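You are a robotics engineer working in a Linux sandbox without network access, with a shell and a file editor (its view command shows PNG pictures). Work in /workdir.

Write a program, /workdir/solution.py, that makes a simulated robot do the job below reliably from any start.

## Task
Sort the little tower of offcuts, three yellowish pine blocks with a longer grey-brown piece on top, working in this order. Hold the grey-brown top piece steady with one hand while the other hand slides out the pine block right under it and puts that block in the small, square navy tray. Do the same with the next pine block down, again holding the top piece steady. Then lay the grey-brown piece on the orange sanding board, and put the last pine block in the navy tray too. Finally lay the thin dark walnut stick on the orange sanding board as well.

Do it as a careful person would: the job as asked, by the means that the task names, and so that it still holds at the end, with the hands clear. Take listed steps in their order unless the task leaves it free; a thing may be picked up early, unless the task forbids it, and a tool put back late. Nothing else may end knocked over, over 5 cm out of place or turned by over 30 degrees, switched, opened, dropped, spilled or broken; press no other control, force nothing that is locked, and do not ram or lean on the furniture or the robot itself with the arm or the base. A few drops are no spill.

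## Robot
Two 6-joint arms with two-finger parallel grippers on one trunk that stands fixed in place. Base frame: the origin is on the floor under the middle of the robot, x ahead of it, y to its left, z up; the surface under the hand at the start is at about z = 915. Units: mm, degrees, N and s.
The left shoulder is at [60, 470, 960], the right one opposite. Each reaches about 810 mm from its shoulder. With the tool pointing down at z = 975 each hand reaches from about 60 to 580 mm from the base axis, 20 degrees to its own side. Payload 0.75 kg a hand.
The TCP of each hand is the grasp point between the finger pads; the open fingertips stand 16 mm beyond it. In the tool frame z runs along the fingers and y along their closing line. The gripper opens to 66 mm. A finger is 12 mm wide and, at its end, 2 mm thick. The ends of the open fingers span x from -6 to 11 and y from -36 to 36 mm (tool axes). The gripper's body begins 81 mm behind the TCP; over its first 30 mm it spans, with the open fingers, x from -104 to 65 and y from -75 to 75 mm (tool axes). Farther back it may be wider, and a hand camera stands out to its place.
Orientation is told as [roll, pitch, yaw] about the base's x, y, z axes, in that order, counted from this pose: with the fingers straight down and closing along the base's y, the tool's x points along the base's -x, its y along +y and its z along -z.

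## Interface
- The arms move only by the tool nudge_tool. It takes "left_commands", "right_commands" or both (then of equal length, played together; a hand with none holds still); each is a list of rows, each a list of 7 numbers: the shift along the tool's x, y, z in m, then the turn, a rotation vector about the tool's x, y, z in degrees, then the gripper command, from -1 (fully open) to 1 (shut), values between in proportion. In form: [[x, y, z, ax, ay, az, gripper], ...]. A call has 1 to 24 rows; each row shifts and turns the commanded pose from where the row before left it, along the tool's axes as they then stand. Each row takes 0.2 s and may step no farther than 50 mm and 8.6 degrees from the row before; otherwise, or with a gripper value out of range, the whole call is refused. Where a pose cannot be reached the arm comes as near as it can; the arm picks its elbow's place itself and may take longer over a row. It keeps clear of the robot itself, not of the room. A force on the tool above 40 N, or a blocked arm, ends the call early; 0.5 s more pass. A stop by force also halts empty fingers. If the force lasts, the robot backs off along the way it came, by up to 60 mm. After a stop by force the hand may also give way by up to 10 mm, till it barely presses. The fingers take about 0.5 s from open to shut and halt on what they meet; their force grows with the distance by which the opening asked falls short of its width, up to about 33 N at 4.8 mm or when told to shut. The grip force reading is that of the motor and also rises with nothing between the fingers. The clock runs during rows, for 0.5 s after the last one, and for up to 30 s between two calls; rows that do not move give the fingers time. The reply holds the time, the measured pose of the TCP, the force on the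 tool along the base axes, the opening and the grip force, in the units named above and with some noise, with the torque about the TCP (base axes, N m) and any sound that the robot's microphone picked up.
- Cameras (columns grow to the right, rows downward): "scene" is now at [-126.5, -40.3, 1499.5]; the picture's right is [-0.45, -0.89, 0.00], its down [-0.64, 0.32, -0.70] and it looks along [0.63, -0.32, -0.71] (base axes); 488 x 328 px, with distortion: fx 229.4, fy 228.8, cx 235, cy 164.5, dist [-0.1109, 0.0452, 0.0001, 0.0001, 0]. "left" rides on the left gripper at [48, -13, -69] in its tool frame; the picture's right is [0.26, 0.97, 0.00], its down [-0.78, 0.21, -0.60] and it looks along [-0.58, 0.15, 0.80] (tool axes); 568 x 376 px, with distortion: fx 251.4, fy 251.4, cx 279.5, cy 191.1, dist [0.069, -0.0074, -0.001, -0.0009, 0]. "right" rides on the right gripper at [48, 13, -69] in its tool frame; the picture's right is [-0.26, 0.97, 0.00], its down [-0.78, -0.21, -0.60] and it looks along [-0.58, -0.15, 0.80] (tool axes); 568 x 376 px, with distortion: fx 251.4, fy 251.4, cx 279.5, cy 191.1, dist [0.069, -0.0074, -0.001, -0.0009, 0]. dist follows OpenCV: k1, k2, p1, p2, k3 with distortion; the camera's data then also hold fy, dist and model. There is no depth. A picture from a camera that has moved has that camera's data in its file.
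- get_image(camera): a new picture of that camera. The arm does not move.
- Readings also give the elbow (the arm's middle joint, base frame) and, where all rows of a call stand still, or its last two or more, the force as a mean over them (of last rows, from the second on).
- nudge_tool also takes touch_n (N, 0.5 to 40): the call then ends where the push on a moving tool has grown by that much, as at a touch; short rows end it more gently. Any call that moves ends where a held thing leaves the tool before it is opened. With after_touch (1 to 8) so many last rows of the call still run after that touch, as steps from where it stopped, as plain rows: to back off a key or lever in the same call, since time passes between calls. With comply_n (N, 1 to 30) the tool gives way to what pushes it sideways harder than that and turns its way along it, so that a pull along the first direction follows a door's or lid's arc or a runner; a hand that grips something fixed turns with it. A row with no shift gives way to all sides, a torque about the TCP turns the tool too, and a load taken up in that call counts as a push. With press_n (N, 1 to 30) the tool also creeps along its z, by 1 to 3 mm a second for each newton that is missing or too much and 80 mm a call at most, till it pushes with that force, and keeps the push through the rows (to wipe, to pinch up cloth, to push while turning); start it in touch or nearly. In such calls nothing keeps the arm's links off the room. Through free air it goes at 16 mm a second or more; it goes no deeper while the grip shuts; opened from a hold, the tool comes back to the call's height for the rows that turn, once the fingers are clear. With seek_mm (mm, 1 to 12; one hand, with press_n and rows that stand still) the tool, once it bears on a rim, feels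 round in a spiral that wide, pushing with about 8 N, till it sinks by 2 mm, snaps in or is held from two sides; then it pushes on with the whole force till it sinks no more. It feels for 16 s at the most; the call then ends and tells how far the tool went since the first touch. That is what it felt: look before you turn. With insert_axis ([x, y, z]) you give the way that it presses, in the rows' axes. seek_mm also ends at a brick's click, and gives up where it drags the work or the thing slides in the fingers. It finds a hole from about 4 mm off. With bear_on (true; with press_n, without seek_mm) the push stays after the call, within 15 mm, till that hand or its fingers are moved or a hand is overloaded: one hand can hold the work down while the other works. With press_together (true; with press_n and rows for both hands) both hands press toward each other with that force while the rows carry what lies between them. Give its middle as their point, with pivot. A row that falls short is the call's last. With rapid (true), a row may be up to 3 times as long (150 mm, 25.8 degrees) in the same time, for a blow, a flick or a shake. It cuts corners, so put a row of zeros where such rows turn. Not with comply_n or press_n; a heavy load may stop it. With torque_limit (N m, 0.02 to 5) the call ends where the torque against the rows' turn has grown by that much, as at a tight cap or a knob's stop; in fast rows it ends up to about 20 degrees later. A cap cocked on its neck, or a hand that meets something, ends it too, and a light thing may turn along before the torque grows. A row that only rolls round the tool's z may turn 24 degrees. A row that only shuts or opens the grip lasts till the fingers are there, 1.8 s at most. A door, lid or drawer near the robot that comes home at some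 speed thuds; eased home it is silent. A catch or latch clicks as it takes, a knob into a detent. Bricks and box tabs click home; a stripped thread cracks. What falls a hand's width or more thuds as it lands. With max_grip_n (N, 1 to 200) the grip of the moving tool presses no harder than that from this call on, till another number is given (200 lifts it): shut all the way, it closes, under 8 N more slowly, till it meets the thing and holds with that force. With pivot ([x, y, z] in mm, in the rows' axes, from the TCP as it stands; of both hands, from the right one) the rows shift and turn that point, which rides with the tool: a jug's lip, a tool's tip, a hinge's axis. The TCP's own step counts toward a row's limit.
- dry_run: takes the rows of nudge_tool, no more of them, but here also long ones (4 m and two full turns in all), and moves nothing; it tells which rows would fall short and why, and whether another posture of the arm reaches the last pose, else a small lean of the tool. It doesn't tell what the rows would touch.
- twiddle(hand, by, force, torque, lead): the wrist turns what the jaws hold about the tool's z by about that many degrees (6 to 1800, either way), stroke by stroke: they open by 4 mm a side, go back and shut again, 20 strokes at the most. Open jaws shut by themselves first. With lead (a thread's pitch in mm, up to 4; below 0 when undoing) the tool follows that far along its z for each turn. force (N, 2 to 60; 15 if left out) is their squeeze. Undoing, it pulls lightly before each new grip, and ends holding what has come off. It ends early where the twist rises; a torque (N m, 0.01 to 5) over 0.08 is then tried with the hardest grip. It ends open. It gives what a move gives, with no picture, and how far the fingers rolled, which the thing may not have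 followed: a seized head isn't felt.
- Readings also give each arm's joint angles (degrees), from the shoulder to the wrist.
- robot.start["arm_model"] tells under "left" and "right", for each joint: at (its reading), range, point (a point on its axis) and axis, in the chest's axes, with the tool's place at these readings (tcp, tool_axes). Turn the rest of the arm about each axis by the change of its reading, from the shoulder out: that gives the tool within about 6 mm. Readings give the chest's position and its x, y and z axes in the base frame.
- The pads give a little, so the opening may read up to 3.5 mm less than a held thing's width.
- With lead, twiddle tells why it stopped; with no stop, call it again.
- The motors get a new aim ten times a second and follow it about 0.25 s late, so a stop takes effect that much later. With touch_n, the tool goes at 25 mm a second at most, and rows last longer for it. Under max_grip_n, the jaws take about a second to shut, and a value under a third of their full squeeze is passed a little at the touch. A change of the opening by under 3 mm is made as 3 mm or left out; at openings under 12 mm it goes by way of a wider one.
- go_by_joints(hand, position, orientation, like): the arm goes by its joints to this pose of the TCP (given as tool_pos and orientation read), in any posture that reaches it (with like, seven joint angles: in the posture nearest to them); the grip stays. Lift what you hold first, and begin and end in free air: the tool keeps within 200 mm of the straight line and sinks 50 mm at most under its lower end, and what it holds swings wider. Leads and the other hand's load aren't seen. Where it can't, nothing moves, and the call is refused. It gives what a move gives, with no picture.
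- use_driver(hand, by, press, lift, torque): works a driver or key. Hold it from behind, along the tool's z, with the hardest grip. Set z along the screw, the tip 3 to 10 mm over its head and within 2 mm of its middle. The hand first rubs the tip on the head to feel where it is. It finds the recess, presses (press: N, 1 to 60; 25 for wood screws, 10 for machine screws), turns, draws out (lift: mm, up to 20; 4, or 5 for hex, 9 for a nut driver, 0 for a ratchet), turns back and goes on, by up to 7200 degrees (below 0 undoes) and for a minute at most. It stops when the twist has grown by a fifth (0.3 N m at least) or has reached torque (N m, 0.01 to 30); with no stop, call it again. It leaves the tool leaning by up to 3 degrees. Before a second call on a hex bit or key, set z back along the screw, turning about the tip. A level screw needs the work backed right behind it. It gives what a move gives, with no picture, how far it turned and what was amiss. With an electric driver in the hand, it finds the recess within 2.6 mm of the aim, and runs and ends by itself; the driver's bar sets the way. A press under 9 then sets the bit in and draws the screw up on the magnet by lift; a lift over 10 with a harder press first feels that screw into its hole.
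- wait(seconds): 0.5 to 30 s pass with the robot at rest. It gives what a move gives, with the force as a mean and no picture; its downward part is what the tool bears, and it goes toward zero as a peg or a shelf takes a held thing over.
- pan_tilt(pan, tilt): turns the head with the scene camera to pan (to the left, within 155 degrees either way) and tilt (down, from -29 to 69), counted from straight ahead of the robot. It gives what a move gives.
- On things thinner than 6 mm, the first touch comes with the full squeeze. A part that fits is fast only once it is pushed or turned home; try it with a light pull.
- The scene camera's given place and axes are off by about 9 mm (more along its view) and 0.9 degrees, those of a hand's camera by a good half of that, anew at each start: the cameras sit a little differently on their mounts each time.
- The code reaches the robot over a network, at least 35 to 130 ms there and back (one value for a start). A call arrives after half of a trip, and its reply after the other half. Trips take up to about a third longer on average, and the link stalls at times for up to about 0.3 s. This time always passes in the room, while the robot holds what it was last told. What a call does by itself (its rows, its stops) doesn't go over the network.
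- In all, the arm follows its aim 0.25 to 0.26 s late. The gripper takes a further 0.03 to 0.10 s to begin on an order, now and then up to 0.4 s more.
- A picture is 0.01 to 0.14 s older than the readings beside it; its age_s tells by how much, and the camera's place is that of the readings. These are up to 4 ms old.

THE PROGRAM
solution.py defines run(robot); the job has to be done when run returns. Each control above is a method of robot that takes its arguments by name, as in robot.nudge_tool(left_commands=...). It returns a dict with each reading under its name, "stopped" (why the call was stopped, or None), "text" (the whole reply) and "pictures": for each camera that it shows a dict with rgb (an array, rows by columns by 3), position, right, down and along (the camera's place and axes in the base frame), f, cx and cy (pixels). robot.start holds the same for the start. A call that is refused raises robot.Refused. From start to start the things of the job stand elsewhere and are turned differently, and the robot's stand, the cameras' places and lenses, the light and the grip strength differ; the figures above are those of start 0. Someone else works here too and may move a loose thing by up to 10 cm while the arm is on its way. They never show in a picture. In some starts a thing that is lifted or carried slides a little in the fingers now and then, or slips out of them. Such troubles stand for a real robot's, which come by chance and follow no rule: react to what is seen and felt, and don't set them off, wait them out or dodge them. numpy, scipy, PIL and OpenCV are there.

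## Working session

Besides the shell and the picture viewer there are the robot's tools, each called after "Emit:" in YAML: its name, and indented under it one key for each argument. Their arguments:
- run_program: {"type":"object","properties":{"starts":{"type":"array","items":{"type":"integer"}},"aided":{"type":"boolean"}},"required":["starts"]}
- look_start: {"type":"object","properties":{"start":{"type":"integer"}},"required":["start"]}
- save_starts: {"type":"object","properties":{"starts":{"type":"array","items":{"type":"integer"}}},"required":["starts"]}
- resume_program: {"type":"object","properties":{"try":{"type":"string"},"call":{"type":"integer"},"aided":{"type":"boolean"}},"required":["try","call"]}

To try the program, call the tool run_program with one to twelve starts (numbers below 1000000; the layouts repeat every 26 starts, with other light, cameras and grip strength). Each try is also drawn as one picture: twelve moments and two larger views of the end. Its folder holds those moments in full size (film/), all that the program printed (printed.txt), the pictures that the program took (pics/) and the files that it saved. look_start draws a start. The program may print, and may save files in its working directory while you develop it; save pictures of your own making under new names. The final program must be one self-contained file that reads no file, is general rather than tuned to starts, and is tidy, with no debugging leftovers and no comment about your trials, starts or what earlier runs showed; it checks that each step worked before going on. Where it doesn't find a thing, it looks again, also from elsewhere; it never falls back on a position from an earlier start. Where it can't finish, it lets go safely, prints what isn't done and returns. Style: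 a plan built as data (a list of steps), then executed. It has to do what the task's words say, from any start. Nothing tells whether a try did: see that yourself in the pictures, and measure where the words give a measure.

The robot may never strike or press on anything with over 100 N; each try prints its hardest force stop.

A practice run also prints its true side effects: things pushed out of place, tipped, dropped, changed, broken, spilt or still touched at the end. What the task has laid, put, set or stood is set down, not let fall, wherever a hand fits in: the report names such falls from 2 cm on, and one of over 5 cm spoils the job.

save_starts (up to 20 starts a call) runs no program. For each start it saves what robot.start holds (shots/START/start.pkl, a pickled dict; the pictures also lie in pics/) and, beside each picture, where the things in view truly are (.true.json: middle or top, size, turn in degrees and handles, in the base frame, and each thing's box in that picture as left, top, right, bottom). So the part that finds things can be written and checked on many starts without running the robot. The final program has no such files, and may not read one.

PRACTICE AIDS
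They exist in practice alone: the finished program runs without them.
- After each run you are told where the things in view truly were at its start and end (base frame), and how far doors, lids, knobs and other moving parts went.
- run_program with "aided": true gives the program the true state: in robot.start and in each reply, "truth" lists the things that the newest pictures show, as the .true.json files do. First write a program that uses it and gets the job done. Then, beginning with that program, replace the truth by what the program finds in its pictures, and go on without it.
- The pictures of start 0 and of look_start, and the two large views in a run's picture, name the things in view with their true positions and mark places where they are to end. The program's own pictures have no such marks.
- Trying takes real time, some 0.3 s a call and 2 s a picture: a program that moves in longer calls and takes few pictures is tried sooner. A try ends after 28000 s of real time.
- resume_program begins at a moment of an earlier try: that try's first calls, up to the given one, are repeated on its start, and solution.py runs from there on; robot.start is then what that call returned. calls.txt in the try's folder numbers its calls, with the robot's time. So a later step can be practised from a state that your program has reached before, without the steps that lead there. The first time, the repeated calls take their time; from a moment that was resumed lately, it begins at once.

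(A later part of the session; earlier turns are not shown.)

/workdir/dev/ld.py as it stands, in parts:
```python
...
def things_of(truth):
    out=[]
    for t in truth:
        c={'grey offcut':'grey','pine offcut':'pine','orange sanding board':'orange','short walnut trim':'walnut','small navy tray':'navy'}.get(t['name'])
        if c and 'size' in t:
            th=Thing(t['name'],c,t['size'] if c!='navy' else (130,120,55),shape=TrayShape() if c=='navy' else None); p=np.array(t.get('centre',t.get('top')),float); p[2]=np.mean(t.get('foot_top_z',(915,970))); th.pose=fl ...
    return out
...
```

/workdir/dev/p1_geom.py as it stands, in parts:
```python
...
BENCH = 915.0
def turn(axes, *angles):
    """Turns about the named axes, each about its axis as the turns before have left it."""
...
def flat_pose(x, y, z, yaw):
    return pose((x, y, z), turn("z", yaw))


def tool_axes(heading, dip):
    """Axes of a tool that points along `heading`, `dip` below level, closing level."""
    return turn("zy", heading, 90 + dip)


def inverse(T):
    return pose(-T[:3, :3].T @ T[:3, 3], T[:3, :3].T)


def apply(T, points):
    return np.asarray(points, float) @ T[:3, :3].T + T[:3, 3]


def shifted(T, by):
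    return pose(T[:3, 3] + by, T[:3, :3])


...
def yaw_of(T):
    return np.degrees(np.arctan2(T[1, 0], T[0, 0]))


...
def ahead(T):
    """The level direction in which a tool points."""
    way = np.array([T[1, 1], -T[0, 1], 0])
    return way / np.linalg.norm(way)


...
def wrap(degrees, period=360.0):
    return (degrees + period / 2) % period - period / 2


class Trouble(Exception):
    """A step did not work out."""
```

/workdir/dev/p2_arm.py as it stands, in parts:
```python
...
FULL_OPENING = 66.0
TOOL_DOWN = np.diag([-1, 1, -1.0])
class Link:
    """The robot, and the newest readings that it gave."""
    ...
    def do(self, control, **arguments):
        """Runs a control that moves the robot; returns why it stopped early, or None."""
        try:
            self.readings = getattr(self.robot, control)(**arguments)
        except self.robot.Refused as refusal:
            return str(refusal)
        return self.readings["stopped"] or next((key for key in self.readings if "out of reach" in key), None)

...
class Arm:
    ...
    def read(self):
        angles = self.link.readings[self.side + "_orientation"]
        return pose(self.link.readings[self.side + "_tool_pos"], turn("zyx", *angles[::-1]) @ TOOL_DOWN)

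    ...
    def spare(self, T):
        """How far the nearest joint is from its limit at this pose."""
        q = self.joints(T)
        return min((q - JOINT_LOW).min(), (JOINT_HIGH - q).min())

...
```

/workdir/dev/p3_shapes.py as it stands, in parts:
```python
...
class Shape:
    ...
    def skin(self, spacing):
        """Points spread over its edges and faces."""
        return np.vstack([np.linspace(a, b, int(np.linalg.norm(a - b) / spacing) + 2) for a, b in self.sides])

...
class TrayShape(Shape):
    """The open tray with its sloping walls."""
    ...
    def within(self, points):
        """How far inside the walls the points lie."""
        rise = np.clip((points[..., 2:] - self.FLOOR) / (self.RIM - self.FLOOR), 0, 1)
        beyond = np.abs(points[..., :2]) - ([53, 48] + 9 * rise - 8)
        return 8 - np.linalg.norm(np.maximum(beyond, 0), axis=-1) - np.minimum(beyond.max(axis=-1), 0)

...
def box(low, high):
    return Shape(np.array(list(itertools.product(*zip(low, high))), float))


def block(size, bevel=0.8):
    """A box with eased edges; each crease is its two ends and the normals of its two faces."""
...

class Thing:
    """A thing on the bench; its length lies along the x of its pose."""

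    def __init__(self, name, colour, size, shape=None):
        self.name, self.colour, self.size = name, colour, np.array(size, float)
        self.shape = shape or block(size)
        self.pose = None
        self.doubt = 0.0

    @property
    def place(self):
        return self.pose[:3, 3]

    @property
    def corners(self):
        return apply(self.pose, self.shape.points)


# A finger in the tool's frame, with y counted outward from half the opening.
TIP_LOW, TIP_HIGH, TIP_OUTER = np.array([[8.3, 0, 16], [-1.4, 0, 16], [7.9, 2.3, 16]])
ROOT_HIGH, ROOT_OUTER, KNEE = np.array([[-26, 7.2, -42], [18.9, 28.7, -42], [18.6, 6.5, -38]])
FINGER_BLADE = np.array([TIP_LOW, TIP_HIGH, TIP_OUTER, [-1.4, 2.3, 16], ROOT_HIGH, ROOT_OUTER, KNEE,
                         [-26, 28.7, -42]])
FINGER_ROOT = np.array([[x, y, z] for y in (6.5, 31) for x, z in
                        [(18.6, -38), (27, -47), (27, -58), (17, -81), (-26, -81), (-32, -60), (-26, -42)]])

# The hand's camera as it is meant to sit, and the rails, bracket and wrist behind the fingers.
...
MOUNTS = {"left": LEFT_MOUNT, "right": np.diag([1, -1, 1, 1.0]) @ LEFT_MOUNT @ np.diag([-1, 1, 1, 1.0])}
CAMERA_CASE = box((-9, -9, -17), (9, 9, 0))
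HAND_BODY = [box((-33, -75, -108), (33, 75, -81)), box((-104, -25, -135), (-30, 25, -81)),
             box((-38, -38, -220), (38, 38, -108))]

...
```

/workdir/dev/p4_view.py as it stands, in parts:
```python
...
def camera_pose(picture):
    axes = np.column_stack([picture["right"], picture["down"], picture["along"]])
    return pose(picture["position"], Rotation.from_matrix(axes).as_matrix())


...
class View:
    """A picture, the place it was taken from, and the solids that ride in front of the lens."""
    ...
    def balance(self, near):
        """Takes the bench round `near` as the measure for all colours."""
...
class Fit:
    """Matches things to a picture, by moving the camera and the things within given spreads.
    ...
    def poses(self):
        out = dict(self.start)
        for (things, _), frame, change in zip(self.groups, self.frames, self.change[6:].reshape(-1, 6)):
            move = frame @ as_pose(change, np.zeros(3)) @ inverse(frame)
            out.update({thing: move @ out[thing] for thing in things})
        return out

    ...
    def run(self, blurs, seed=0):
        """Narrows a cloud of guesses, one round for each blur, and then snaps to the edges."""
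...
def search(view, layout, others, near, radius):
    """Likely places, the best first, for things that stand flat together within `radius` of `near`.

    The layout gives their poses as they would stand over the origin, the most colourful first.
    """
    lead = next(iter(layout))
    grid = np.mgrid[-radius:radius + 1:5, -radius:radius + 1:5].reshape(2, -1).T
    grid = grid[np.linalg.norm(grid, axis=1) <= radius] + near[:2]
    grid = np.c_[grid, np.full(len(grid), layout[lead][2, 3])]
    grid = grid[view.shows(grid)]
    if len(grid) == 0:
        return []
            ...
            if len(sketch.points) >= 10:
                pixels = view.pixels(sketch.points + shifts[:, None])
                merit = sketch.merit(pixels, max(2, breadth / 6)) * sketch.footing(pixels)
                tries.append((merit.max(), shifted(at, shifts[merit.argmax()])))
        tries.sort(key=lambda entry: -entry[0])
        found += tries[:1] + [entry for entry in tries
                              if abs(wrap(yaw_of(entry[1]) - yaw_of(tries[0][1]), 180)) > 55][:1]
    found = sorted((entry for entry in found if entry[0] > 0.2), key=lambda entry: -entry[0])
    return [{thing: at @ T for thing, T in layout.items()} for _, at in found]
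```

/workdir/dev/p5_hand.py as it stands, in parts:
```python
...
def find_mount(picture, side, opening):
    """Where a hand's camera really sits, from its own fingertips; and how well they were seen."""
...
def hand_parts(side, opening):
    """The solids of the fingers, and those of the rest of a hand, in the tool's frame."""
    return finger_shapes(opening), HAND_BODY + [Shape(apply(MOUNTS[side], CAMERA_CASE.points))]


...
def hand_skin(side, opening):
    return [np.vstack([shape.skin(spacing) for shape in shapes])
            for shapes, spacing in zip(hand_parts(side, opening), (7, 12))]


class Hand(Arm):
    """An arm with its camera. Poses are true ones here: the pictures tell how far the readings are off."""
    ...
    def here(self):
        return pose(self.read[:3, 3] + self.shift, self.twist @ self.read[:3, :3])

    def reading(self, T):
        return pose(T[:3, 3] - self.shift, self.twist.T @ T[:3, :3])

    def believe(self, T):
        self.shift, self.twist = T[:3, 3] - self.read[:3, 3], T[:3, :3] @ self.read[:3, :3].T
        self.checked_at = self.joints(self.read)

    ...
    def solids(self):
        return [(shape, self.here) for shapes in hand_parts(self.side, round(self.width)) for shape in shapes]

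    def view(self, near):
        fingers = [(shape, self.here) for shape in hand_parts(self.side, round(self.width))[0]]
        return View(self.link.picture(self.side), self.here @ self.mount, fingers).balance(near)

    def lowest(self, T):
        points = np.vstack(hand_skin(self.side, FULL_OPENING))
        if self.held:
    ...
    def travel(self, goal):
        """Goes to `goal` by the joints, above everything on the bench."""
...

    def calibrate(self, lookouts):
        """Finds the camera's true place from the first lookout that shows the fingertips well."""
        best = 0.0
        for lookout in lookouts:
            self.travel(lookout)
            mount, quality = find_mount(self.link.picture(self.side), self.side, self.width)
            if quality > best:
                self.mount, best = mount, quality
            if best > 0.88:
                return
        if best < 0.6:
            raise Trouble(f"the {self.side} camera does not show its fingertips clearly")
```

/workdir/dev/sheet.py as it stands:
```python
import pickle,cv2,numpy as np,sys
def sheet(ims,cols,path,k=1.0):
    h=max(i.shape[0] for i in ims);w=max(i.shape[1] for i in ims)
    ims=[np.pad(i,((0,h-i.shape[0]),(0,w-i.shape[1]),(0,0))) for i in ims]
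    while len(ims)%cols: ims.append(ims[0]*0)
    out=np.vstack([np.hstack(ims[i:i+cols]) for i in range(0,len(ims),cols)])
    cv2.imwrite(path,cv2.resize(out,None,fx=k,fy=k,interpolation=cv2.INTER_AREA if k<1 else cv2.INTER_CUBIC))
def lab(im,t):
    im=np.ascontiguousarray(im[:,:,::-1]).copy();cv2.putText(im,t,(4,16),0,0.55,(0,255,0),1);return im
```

View /workdir/v/a.png

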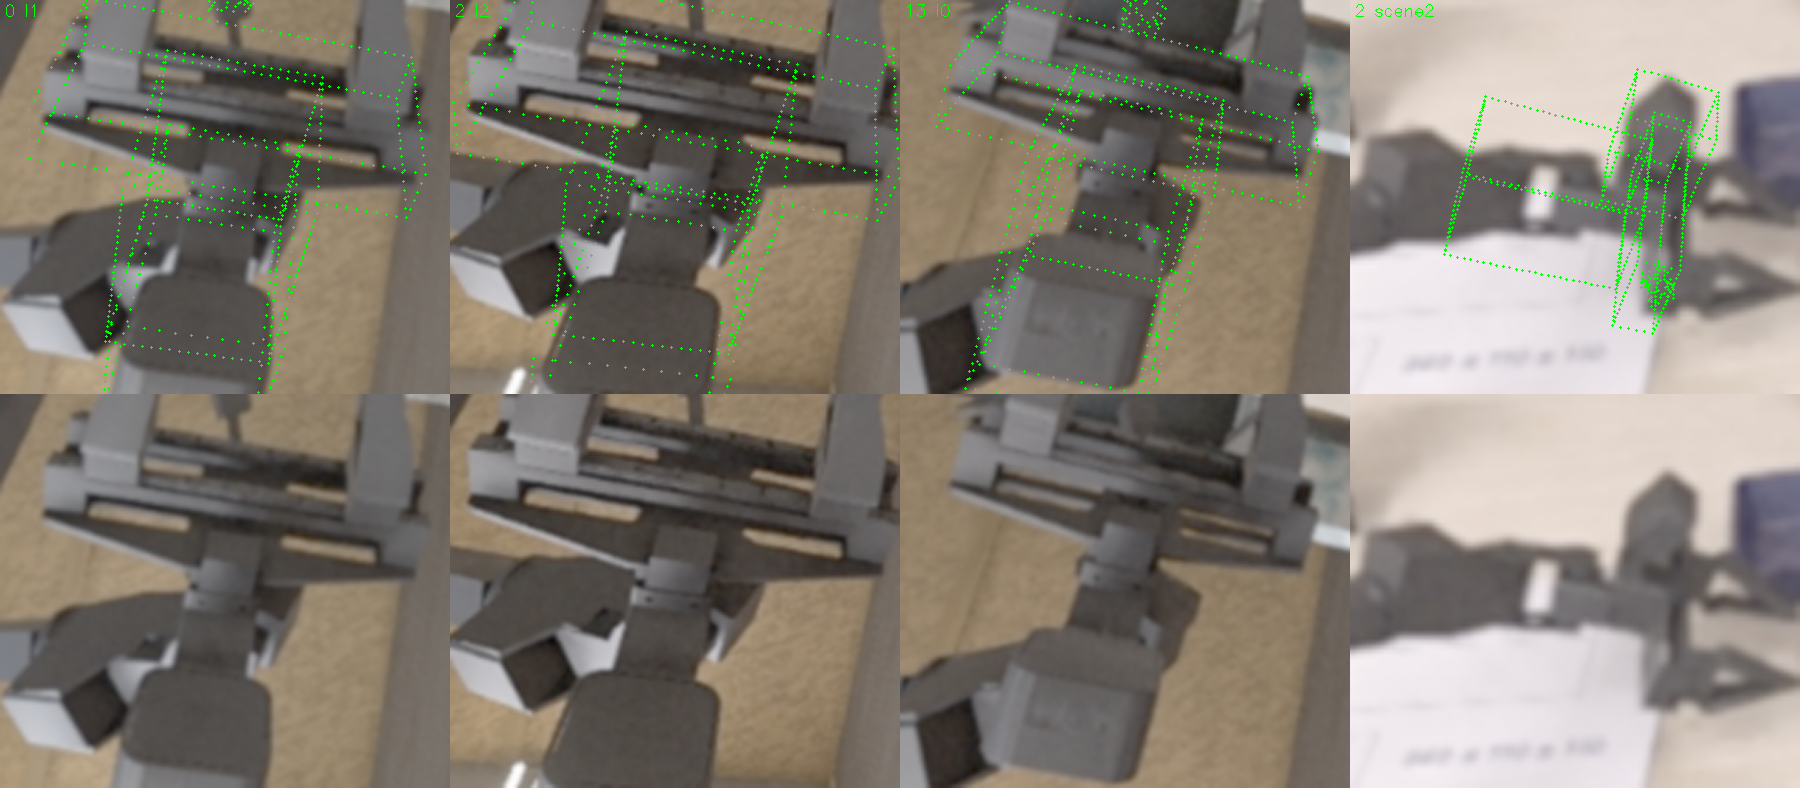

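```bash
cd /workdir; python - <<'E'
s=open('/workdir/dev/p3_shapes.py').read()
s=s.replace("box((-33, -75, -108), (33, 75, -81))","box((-28, -75, -108), (24, 75, -81))").replace("box((-104, -25, -135), (-30, 25, -81))","box((-104, -25, -135), (-28, 25, -81))").replace("box((-38, -38, -220), (38, 38, -108))","box((-32, -32, -220), (32, 32, -108))")
a=s.index('class Thing:');b=s.index('# A finger in the')
s=s[:a]+'''class Thing:
    """A thing on the bench; its length lies along the x of its pose.

    It may lie on or in a `host`, or be held by a `holder`. `doubt` is the spread of its place.
    """

    def __init__(self, name, colour, size, shape=None):
        self.name, self.colour, self.size = name, colour, np.array(size, float)
        self.shape = shape or block(size)
        self.rest, self.host, self.holder = None, None, None
        self.doubt = 0.0

    @property
    def pose(self):
        return self.holder.here @ self.holder.in_hand if self.holder else self.rest

    @property
    def place(self):
        return self.pose[:3, 3]

    @property
    def corners(self):
        return apply(self.pose, self.shape.points)


'''+s[b:]
open('/workdir/dev/p3_shapes.py','w').write(s)
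s=open('/workdir/dev/ld.py').read().replace("th.pose=flat","th.rest=flat");open('/workdir/dev/ld.py','w').write(s)
s=open('/workdir/dev/p5_hand.py').read()
a=s.index('    def calibrate(')
s=s[:a]+'''    def calibrate(self, lookouts):
        """Finds the camera's true place, trying the lookouts until one shows the fingertips well."""
        self.mount, best = find_mount(self.link.picture(self.side), self.side, self.width)
        for lookout in lookouts:
            if best > 0.88:
                break
            self.travel(lookout)
            mount, quality = find_mount(self.link.picture(self.side), self.side, self.width)
            if quality > best:
                self.mount, best = mount, quality
        if best < 0.6:
            raise Trouble(f"the {self.side} camera does not show its fingertips clearly")
'''
s=s.replace('''    def view(self, near):
        fingers = [(shape, self.here) for shape in hand_parts(self.side, round(self.width))[0]]
        return View(self.link.picture(self.side), self.here @ self.mount, fingers).balance(near)
''','''    def view(self, near):
        """A new picture, with colours measured against the bench round `near`."""
        blockers = [(shape, self.here) for shape in hand_parts(self.side, round(self.width))[0]]
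        blockers += [(self.held.shape, self.held.pose)] if self.held else []
        return View(self.link.picture(self.side), self.here @ self.mount, blockers).balance(near)
''')
open('/workdir/dev/p5_hand.py','w').write(s)
E
cat > dev/p6_world.py <<'E'

# ------------------------------------------------------------ what lies where

WORK_MIDDLE, WORK_RADIUS = np.array([480.0, -80.0, BENCH]), 430
HEAD_POSES = [(-8, 45), (-28, 42), (12, 42), (-8, 35)]
PARKED = {"left": pose((230, 400, 1180), tool_axes(-20, 90)), "right": pose((200, -450, 1180), tool_axes(10, 90))}
SCENE_DOUBT, HAND_DOUBT = 16.0, 1.5
WIDE, NARROW = (12, 9, 6, 4, 3, 2.5), (5, 3.5, 2.5)
GOOD_FIT = 0.55


class World:
    """The two hands and the things of the job, kept up to date from the pictures."""

    def __init__(self, robot):
        self.link = Link(robot)
        self.left, self.right = Hand(self.link, "left"), Hand(self.link, "right")
        self.top = Thing("top pine block", "pine", (100, 30, 18))
        self.middle = Thing("middle pine block", "pine", (85, 30, 15))
        self.bottom = Thing("bottom pine block", "pine", (85, 30, 12))
        self.grey = Thing("grey-brown piece", "grey", (130, 40, 12))
        self.stick = Thing("walnut stick", "walnut", (110, 12, 10))
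        self.board = Thing("sanding board", "orange", (215, 160, 18))
        self.tray = Thing("navy tray", "navy", (133, 122, 55), TrayShape())
        self.things = [self.bottom, self.middle, self.top, self.grey, self.tray, self.board, self.stick]
        self.middle.host = self.top.host = self.grey.host = self.bottom
        self.scene_shift = np.zeros(3)
        self.head = None

    def other(self, hand):
        return self.right if hand is self.left else self.left

    def pile(self, thing):
        """A thing and all that stand together with it, from the lowest up."""
        base = thing.host or thing
        return [base] + sorted((t for t in self.things if t.host is base),
                               key=lambda t: 0 if t.pose is None else t.place[2])

    def layout(self, thing):
        """The poses of a thing's pile as it would stand over the origin."""
        pile = self.pile(thing)
        if pile[0].pose is None:
            heights = np.array([t.size[2] for t in pile])
            return {t: pose((0, 0, z)) for t, z in zip(pile, BENCH + np.cumsum(heights) - heights / 2)}
        back = inverse(flat_pose(*pile[0].place[:2], 0, yaw_of(pile[0].pose)))
        return {t: back @ t.pose for t in pile}

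    def match(self, view, thing, near, radius, pivot, camera_spread):
        """The best fit for a thing's pile anywhere within `radius` of `near`, or None."""
        layout = self.layout(thing)
        base = next(iter(layout))
        others = [t for t in self.things if t not in layout and not t.holder]
        fits = []
        for at in search(view, layout, others, near, radius)[:4]:
            if abs(wrap(yaw_of(at) - (-90 if base.pose is None else yaw_of(base.pose)))) > 90:
                at = at @ flat_pose(0, 0, 0, 180)
            guess = {t: at @ T for t, T in layout.items()}
            fit = Fit(view, pivot, camera_spread, [(list(layout), (8, 8, 0, 0, 0, 6))], others, guess)
            fits.append(fit.run((4, 3, 2, 1.5)))
        fits = [fit for fit in fits if fit.overall > GOOD_FIT and fit.merit > 0.3]
        return max(fits, key=lambda fit: fit.overall * fit.merit, default=None)

    def adopt(self, fit, doubt):
        for thing, T in fit.poses.items():
            if thing.holder:
                thing.holder.believe(T @ inverse(thing.holder.in_hand))
            else:
                thing.rest, thing.doubt = T, doubt

    def scene_view(self, head):
        if head != self.head:
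            self.link.do("pan_tilt", pan=head[0], tilt=head[1])
            self.head = head
        picture = self.link.picture("scene")
        eye = shifted(camera_pose(picture), self.scene_shift)
        return View(picture, eye, self.left.solids() + self.right.solids()).balance(WORK_MIDDLE)

    def survey(self, things):
        """Finds things with the scene camera, turning the head for those that it misses."""
        missing = list(things)
        for head in HEAD_POSES:
            view = self.scene_view(head)
            for thing in list(missing):
                fit = self.match(view, thing, WORK_MIDDLE, WORK_RADIUS, WORK_MIDDLE, np.zeros(6))
                if fit:
                    self.adopt(fit, SCENE_DOUBT)
                    missing.remove(thing)
            if not missing:
                return
        raise Trouble("cannot find the " + ", ".join(thing.name for thing in missing))

    def look(self, hand, thing, loose=None):
        """Corrects the hand's pose and the place of a thing's pile from a new picture.

        `loose` gives the spreads of those things that may have moved by themselves.
        """
        loose = loose or {}
        view = hand.view(thing.place)
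        if hand.held:
            self.look_at_held(hand, view)
        pile = [t for t in self.pile(thing) if t not in loose]
        others = [t for t in self.things if t.holder is not hand]
        doubt, before = pile[0].doubt, pile[0].place

        def fit_from(guess, spread):
            groups = [(pile, (spread, spread, 0, 0, 0, 0.4 + spread / 8))] + [([t], s) for t, s in loose.items()]
            wide = max(spread, hand.doubt[0], *map(max, loose.values())) > 4
            return Fit(view, hand.here[:3, 3], hand.doubt, groups, others, guess).run(WIDE if wide else NARROW)

        fit = fit_from(None, doubt)
        if fit.overall < 0.7:
            found = self.match(view, thing, before, 150, hand.here[:3, 3], hand.doubt)
            if found:
                fit = max(fit, fit_from(found.poses, 6), key=lambda fit: fit.overall)
        if fit.overall < GOOD_FIT:
            raise Trouble(f"the {hand.side} camera does not show the {thing.name} where it should be")
        hand.believe(fit.camera_move @ hand.here)
        self.adopt(fit, HAND_DOUBT)
        if doubt == SCENE_DOUBT and not self.scene_shift.any():
            self.scene_shift = pile[0].place - before
            for t in self.things:
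                if t.doubt == SCENE_DOUBT:
                    t.rest = shifted(t.rest, self.scene_shift)
        return fit

    def look_at_held(self, hand, view):
        """Sees how the held thing lies in the fingers now."""
        held, fingers = hand.held, view.blockers[:-1]
        view.blockers = fingers
        for spread, blurs in (((3, 1, 2, 1.5, 3, 1.5), NARROW), ((12, 1, 6, 2, 12, 3), WIDE)):
            fit = Fit(view, held.place, np.zeros(6), [([held], spread)], []).run(blurs)
            if fit.overall > 0.68:
                hand.in_hand = inverse(hand.here) @ fit.poses[held]
                break
        view.blockers = fingers + [(held.shape, held.pose)]

    def clearance(self, hand, T, opening, skip=()):
        """How near the hand at T would come to anything; the fingertips may go down to the bench."""
        fingers, body = (apply(T, points) for points in hand_skin(hand.side, round(opening)))
        least = body[:, 2].min() - BENCH
        for thing in self.things:
            if thing not in skip and np.linalg.norm(thing.place - T[:3, 3]) < 300:
                back = inverse(thing.pose)
                reaching_in = thing is self.tray and thing.shape.within(apply(back, T[:3, 3])) > 0
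                room = thing.shape.room if reaching_in else thing.shape.clearance
                least = min(least, room(apply(back, fingers)).min(), thing.shape.clearance(apply(back, body)).min())
        other = self.other(hand)
        if np.linalg.norm(other.here[:3, 3] - T[:3, 3]) < 350:
            both = apply(inverse(other.here), np.vstack([fingers[::3], body]))
            least = min(least, min(shape.clearance(both).min() for shape, _ in other.solids()) - 10)
        return least
E
python - <<'E'
s=open('/workdir/dev/p4_view.py').read()
s=s.replace("    return [{thing: at @ T for thing, T in layout.items()} for _, at in found]\n","    return [at for _, at in found]\n")
s=s.replace("The layout gives their poses as they would stand over the origin, the most colourful first.","The layout gives their poses as they would stand over the origin; the first one's colour leads the way.")
open('/workdir/dev/p4_view.py','w').write(s)
E
cat > dev/p7_plan.py <<'E'

# ------------------------------------------------- choosing grips and places

AMPLE = 8.0
RELEASE_GAP = 9


def best_of(options, worth):
    """Of (cost, option) pairs, the best figure of worth less cost, and its option. Worth ends at AMPLE."""
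    best = (-np.inf, None)
    for cost, option in sorted(options, key=lambda pair: pair[0]):
        if AMPLE - cost <= best[0]:
            break
        best = max(best, (min(worth(option), AMPLE) - cost, option), key=lambda pair: pair[0])
    return best


def grip_pose(thing, turned, dip, along, low):
    """A hand's pose in a thing's frame, the fingertips `along` past its middle and `low` above its underside."""
    axes = tool_axes(0, dip)
    return flat_pose(0, 0, 0, turned) @ pose([along, 0, low - thing.size[2] / 2] - axes @ TIP_LOW, axes)


class Planner(World):
    """Chooses poses by their worth: roughly the millimetres that they have to spare."""

    def worth(self, hand, T, opening, skip=()):
        ease = 0.8 * hand.spare(hand.reading(T)) - 3
        return ease * 10 if ease < 0 else min(ease, self.clearance(hand, T, opening, skip))

    def spots(self, hand, thing, host):
        """Where a thing could rest on a host, as (cost, (pose with x along the hand's heading, drop))."""
        on_it = [t for t in self.pile(host)[1:] if t is not thing]
        reach = host.place - hand.shoulder
        straight = np.degrees(np.arctan2(reach[1], reach[0]))
        if host is self.tray:
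            floor = max([host.place[2] + TrayShape.FLOOR] + [t.corners[:, 2].max() for t in on_it])
            middle, lane, price = (on_it[-1] if on_it else host).place, 0, 0.12
            choices = itertools.product(range(-66, 67, 6), (-6, -3, 0, 3, 6), (-5, 0, 5), (0, 5, 10))
        else:
            floor = host.place[2] + host.size[2] / 2
            middle, lane, price = host.place, -35 if on_it else 28, 0.04
            choices = itertools.product(range(-60, 61, 15), range(-45, 16, 15), range(-56, 57, 14), (0,))
        for swing, forward, side, drop in choices:
            at = flat_pose(*middle[:2], floor + thing.size[2] / 2, straight + swing) @ pose((forward, side, 0))
            yield 0.015 * abs(swing) + price * np.hypot(forward, side - lane) + 0.45 * drop, (at, drop)

    def margin(self, thing, T, host):
        """How well a thing at T would lie within its host's bounds, and apart from what else is there."""
        corners = apply(inverse(host.pose) @ T, thing.shape.points)
        if host is self.tray:
            return host.shape.within(corners).min() + 2
        apart = [t.shape.clearance(apply(inverse(t.pose) @ T, thing.shape.skin(15))).min() - 10
                 for t in self.pile(host)[1:] if t is not thing]
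        return min([(host.size[:2] / 2 - np.abs(corners[:, :2])).min() - 10] + apart)

    def choose_spot(self, hand, thing, grip, host, good_enough=-np.inf):
        """The best place for a thing held by `grip`: its worth, the hand's pose at rest there, and the drop."""
        facing = flat_pose(0, 0, 0, 0 if ahead(grip)[0] > 0 else 180)
        skip = [thing] + ([host] if host is self.board else self.pile(host)[1:])
        known = [good_enough]

        def worth(option):
            cost, at, drop = option
            at = shifted(at @ facing, (0, 0, drop))
            figure = self.margin(thing, at, host)
            if figure - cost > known[0]:
                figure = min(figure, self.worth(hand, at @ grip, thing.size[1] + RELEASE_GAP, skip))
                known[0] = max(known[0], min(figure, AMPLE) - cost)
            return figure

        options = [(cost, (cost, *spot)) for cost, spot in self.spots(hand, thing, host) if AMPLE - cost > good_enough]
        figure, option = best_of(options, worth)
        return (figure, option[1] @ facing @ grip, option[2]) if option else (figure, None, None)

    def choose_grip(self, hand, thing, host, dips, alongs, low):
        """The grip and opening that serve best both to pick a thing up and to put it on its host."""
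        def pick_worth(grip):
            openings = [(0.06 * (FULL_OPENING - w), w) for w in (FULL_OPENING, thing.size[1] + 22, thing.size[1] + 13)]
            return best_of(openings, lambda w: self.worth(hand, thing.pose @ grip, w, self.pile(thing)))

        best = (-np.inf, None)
        for cost, grip in sorted(((0.05 * abs(dip - dips[0]) + 0.06 * abs(along - alongs[0]),
                                   grip_pose(thing, turned, dip, along, low))
                                  for dip in dips for along in alongs for turned in (0, 180)), key=lambda pair: pair[0]):
            figure = pick_worth(grip)[0]
            if figure - cost > best[0]:
                figure = min(figure, self.choose_spot(hand, thing, grip, host, best[0] + cost)[0])
                best = max(best, (figure - cost, grip), key=lambda pair: pair[0])
        if best[0] < -15:
            raise Trouble(f"no grip takes the {thing.name} to the {host.name}")
        return best[1], pick_worth(best[1])[1]

    def end_grip(self, block, dips, eagerness):
        """The left hand's grip on the end of a block in the tower that best misses what is above and below.

        Returns it with the room that it has. `eagerness` is what each millimetre farther in is worth.
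        """
        profile = np.vstack([np.linspace(a, b, 30) for a, b in ((KNEE, TIP_LOW), (TIP_LOW, TIP_HIGH),
                                                                (TIP_HIGH, ROOT_HIGH))]) * [1, 0, 1]
        shifts = np.mgrid[-6:40:0.7, 0:1, -10:12:0.7].reshape(3, -1).T
        neighbours = [t for t in {self.grey, *self.pile(block)} if t is not block]
        options = []
        for dip in dips:
            grip = grip_pose(block, 0, dip, -block.size[0] / 2, 0)
            points = apply(grip, profile) + shifts[:, None]
            rooms = [-block.shape.clearance(points).min(axis=1), np.full(len(shifts), 5.0)]
            rooms += [t.shape.clearance(apply(inverse(t.pose) @ block.pose, points)).min(axis=1) for t in neighbours]
            camera = apply(block.pose @ grip @ MOUNTS["left"], CAMERA_CASE.points)[:, 2].min()
            room = np.min(rooms + [camera + shifts[:, 2] - BENCH - 3], axis=0)
            best = np.argmax(room + eagerness * shifts[:, 0])
            options.append((room[best], shifted(grip, shifts[best])))
        room, grip = max(options, key=lambda pair: pair[0])
        return grip, room
E
cat > /tmp/g.py <<'E'
exec(open('/workdir/dev/ld.py').read())
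import time
class Rb:
    start={s+k:v for s in('left','right') for k,v in(('_tool_pos',[0,0,0]),('_orientation',[0,0,0]),('_width',66))}
def put(w,hand,T,width):
    w.link.readings[hand.side+'_tool_pos']=T[:3,3];w.link.readings[hand.side+'_orientation']=Rotation.from_matrix(T[:3,:3]@TOOL_DOWN).as_euler('xyz',degrees=True);w.link.readings[hand.side+'_width']=width
def dip(T): return np.degrees(np.arcsin(-T[2,2]))
def hd(T): a=ahead(T);return np.degrees(np.arctan2(a[1],a[0]))
L=pickle.load(open('/workdir/dev/layouts.pkl','rb'))
for s in range(int(sys.argv[1]),int(sys.argv[2])):
    l=L[s];w=Planner(Rb());t0=time.time()
    at=shifted(l['tower'],(0,0,-966))
    for t,T in w.layout(w.top).items(): t.rest=at@T
    w.tray.rest,w.board.rest,w.stick.rest=l['tray'],l['board'],l['stick']
    put(w,w.left,PARKED['left'],66);put(w,w.right,PARKED['right'],66)
    g,o=w.choose_grip(w.right,w.grey,w.board,(50,45,55,40),(-30,),1);f=w.choose_spot(w.right,w.grey,g,w.board)
    line=f'{s:2d} grey d{dip(g):.0f} h{hd(w.grey.pose@g):.0f} o{o:.0f} w{f[0]:.1f}'
    w.grey.rest=w.grey.pose@pose((7,0,5),turn('y',2.5));w.grey.host=None;put(w,w.right,w.grey.pose@g,40)
    for b in(w.top,w.middle):
        ng,room=w.end_grip(b,(25,28,31),0);c=w.clearance(w.left,b.pose@ng,46,w.pile(b)+[w.grey]);line+=f' | nip {room:.1f} d{dip(ng):.0f} c{c:.0f}'
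        if c<8: w.tray.rest=shifted(w.tray.pose,(8-c,0,0))
        b.rest=b.pose@pose((-32,0,0));ng,room=w.end_grip(b,(50,),0.12);
        if s==0: print('deep',room,ng[:3,3])
        b.rest=flat_pose(*(at@[-56-b.size[0]/2,0,0,1])[:2],915+b.size[2]/2,-90);b.host=None
        g2,o=w.choose_grip(w.left,b,w.tray,(60,65,55,70,50,45),(0,10,20),4);f=w.choose_spot(w.left,b,g2,w.tray)
        line+=f' tray d{dip(g2):.0f} a{apply(g2,TIP_LOW)[0]:.0f} o{o:.0f} w{f[0]:.1f} h{hd(f[1]):.0f} drop{f[2]}'
        b.rest=f[1]@inverse(g2);b.host=w.tray
    f=w.choose_spot(w.right,w.grey,g,w.board);w.grey.rest=f[1]@inverse(g);w.grey.host=w.board;put(w,w.right,PARKED['right'],66)
    g2,o=w.choose_grip(w.left,w.bottom,w.tray,(60,65,55,70,50,45),(0,10,20),3);f=w.choose_spot(w.left,w.bottom,g2,w.tray);line+=f' | low d{dip(g2):.0f} o{o:.0f} w{f[0]:.1f}'
    w.bottom.rest=f[1]@inverse(g2);w.bottom.host=w.tray
    g2,o=w.choose_grip(w.right,w.stick,w.board,(60,65,55,70,50,75,45,80),(0,),2);f=w.choose_spot(w.right,w.stick,g2,w.board);line+=f' | stick d{dip(g2):.0f} o{o:.0f} w{f[0]:.1f}'
    print(line,'%.0fs'%(time.time()-t0),flush=True)
E
export OMP_NUM_THREADS=1; (python /tmp/g.py 0 13 > /tmp/o1 2>&1 & python /tmp/g.py 13 26 > /tmp/o2 2>&1; wait); cat /tmp/o1 /tmp/o2
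```

```text
deep 5.0 [-34.    0.   -1.4]
deep 5.0 [-29.3   0.    0.1]
 0 grey d50 h90 o66 w7.3 | nip 4.4 d25 c10 tray d55 a0 o66 w1.9 h-78 drop0 | nip 3.3 d28 c7 tray d55 a0 o66 w7.0 h-66 drop0 | low d55 o66 w8.0 | stick d60 o66 w7.0 5s
 1 grey d50 h90 o66 w7.5 | nip 4.4 d25 c10 tray d65 a0 o66 w4.0 h11 drop0 | nip 3.3 d28 c7 tray d60 a0 o66 w7.8 h-49 drop0 | low d60 o66 w8.0 | stick d60 o66 w7.3 2s
 2 grey d50 h90 o66 w7.3 | nip 4.4 d25 c10 tray d55 a0 o66 w1.4 h-2 drop0 | nip 3.3 d28 c7 tray d55 a0 o66 w7.0 h-14 drop0 | low d55 o66 w8.0 | stick d45 o66 w6.9 9s
 3 grey d50 h90 o66 w6.4 | nip 4.4 d25 c10 tray d45 a0 o66 w-3.0 h-25 drop5 | nip 3.3 d28 c7 tray d45 a0 o66 w-0.8 h-37 drop0 | low d45 o66 w1.9 | stick d55 o66 w2.6 14s
 4 grey d50 h90 o66 w7.5 | nip 4.4 d25 c-5 tray d60 a0 o66 w3.8 h-92 drop0 | nip 3.3 d28 c2 tray d65 a0 o66 w7.6 h-44 drop0 | low d60 o66 w8.0 | stick d60 o66 w7.3 3s
 5 grey d50 h90 o66 w6.8 | nip 4.4 d25 c10 tray d45 a0 o66 w-4.9 h-46 drop5 | nip 3.3 d28 c7 tray d45 a0 o66 w0.2 h-34 drop0 | low d45 o66 w1.8 | stick d55 o66 w6.7 10s
 6 grey d50 h90 o66 w7.5 | nip 4.4 d25 c-18 tray d70 a10 o43 w4.6 h-45 drop0 | nip 3.3 d28 c-6 tray d65 a0 o66 w7.3 h-44 drop0 | low d60 o66 w8.0 | stick d60 o66 w7.3 3s
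 7 grey d50 h90 o66 w7.2 | nip 4.4 d25 c10 tray d65 a0 o66 w4.0 h13 drop0 | nip 3.3 d28 c7 tray d65 a0 o66 w8.0 h-29 drop0 | low d60 o66 w8.0 | stick d45 o66 w7.1 6s
 8 grey d45 h90 o66 w7.5 | nip 4.4 d25 c10 tray d50 a10 o66 w0.7 h-10 drop0 | nip 3.3 d28 c7 tray d55 a0 o66 w7.0 h-40 drop0 | low d50 o66 w8.0 | stick d50 o66 w7.5 6s
 9 grey d50 h90 o66 w7.5 | nip 4.4 d25 c10 tray d50 a0 o66 w-0.9 h-28 drop0 | nip 3.3 d28 c7 tray d45 a0 o66 w1.8 h-34 drop5 | low d45 o66 w7.5 | stick d60 o66 w7.3 8s
10 grey d50 h90 o66 w7.1 | nip 4.4 d25 c10 tray d60 a0 o66 w3.6 h-80 drop0 | nip 3.3 d28 c7 tray d65 a0 o66 w8.0 h-44 drop0 | low d60 o66 w8.0 | stick d60 o66 w6.8 3s
11 grey d50 h90 o66 w8.0 | nip 4.4 d25 c10 tray d60 a0 o66 w-0.7 h-14 drop0 | nip 3.3 d28 c7 tray d60 a0 o66 w8.0 h-44 drop0 | low d60 o66 w8.0 | stick d60 o66 w7.7 5s
12 grey d50 h90 o66 w7.3 | nip 4.4 d25 c10 tray d55 a0 o66 w-1.1 h-15 drop0 | nip 3.3 d28 c7 tray d55 a0 o66 w6.5 h-39 drop0 | low d50 o66 w8.0 | stick d60 o66 w7.0 5s
13 grey d50 h90 o66 w8.0 | nip 4.4 d25 c10 tray d65 a0 o66 w4.2 h-11 drop0 | nip 3.3 d28 c7 tray d65 a0 o66 w8.0 h-41 drop0 | low d60 o66 w8.0 | stick d60 o66 w7.7 3s
14 grey d50 h90 o66 w7.1 | nip 4.4 d25 c10 tray d55 a0 o66 w1.4 h-78 drop0 | nip 3.3 d28 c7 tray d55 a0 o66 w6.9 h-18 drop0 | low d55 o66 w8.0 | stick d60 o66 w6.8 5s
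15 grey d50 h90 o66 w7.1 | nip 4.4 d25 c10 tray d50 a10 o66 w3.0 h-91 drop0 | nip 3.3 d28 c7 tray d60 a0 o66 w7.8 h-31 drop0 | low d60 o66 w8.0 | stick d60 o66 w6.8 3s
16 grey d50 h90 o66 w7.3 | nip 4.4 d25 c-2 tray d60 a0 o52 w3.5 h-5 drop0 | nip 3.3 d28 c6 tray d60 a0 o52 w7.6 h-17 drop0 | low d45 o43 w7.7 | stick d50 o66 w2.6 8s
17 grey d50 h90 o66 w7.0 | nip 4.4 d25 c10 tray d70 a10 o66 w3.6 h-47 drop0 | nip 3.3 d28 c7 tray d60 a0 o66 w8.0 h-29 drop0 | low d60 o66 w8.0 | stick d45 o66 w7.1 5s
18 grey d50 h90 o66 w7.1 | nip 4.4 d25 c10 tray d60 a0 o66 w-0.2 h-19 drop0 | nip 3.3 d28 c7 tray d60 a0 o66 w8.0 h-31 drop0 | low d60 o66 w8.0 | stick d45 o66 w6.7 8s
19 grey d50 h90 o66 w8.0 | nip 4.4 d25 c10 tray d65 a0 o66 w4.2 h0 drop0 | nip 3.3 d28 c7 tray d65 a0 o66 w8.0 h-36 drop0 | low d60 o66 w8.0 | stick d55 o66 w7.5 2s
20 grey d50 h90 o66 w7.8 | nip 4.4 d25 c10 tray d55 a0 o66 w-0.3 h-11 drop0 | nip 3.3 d28 c7 tray d55 a0 o66 w7.3 h-35 drop0 | low d50 o66 w8.0 | stick d60 o66 w7.7 4s
21 grey d50 h90 o66 w7.1 | nip 4.4 d25 c10 tray d45 a20 o66 w-0.9 h-15 drop0 | nip 3.3 d28 c7 tray d50 a0 o66 w4.2 h-27 drop0 | low d45 o66 w7.9 | stick d60 o66 w6.7 6s
22 grey d50 h90 o66 w7.8 | nip 4.4 d25 c-14 tray d65 a0 o43 w4.1 h-80 drop0 | nip 3.3 d28 c-6 tray d65 a10 o66 w7.0 h-44 drop0 | low d60 o66 w8.0 | stick d60 o66 w7.5 3s
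23 grey d50 h90 o66 w7.5 | nip 4.4 d25 c10 tray d50 a0 o66 w-1.1 h-27 drop0 | nip 3.3 d28 c7 tray d45 a0 o66 w2.9 h-39 drop5 | low d45 o66 w8.0 | stick d60 o66 w7.3 8s
24 grey d50 h90 o66 w7.3 | nip 4.4 d25 c10 tray d50 a10 o66 w-1.6 h-9 drop0 | nip 3.3 d28 c7 tray d50 a0 o66 w3.7 h-57 drop5 | low d50 o66 w8.0 | stick d60 o66 w7.0 9s
25 grey d50 h90 o66 w6.8 | nip 4.4 d25 c10 tray d45 a0 o66 w-2.5 h-64 drop0 | nip 3.3 d28 c7 tray d45 a0 o66 w0.1 h-28 drop5 | low d45 o66 w5.5 | stick d60 o66 w6.7 9s
```

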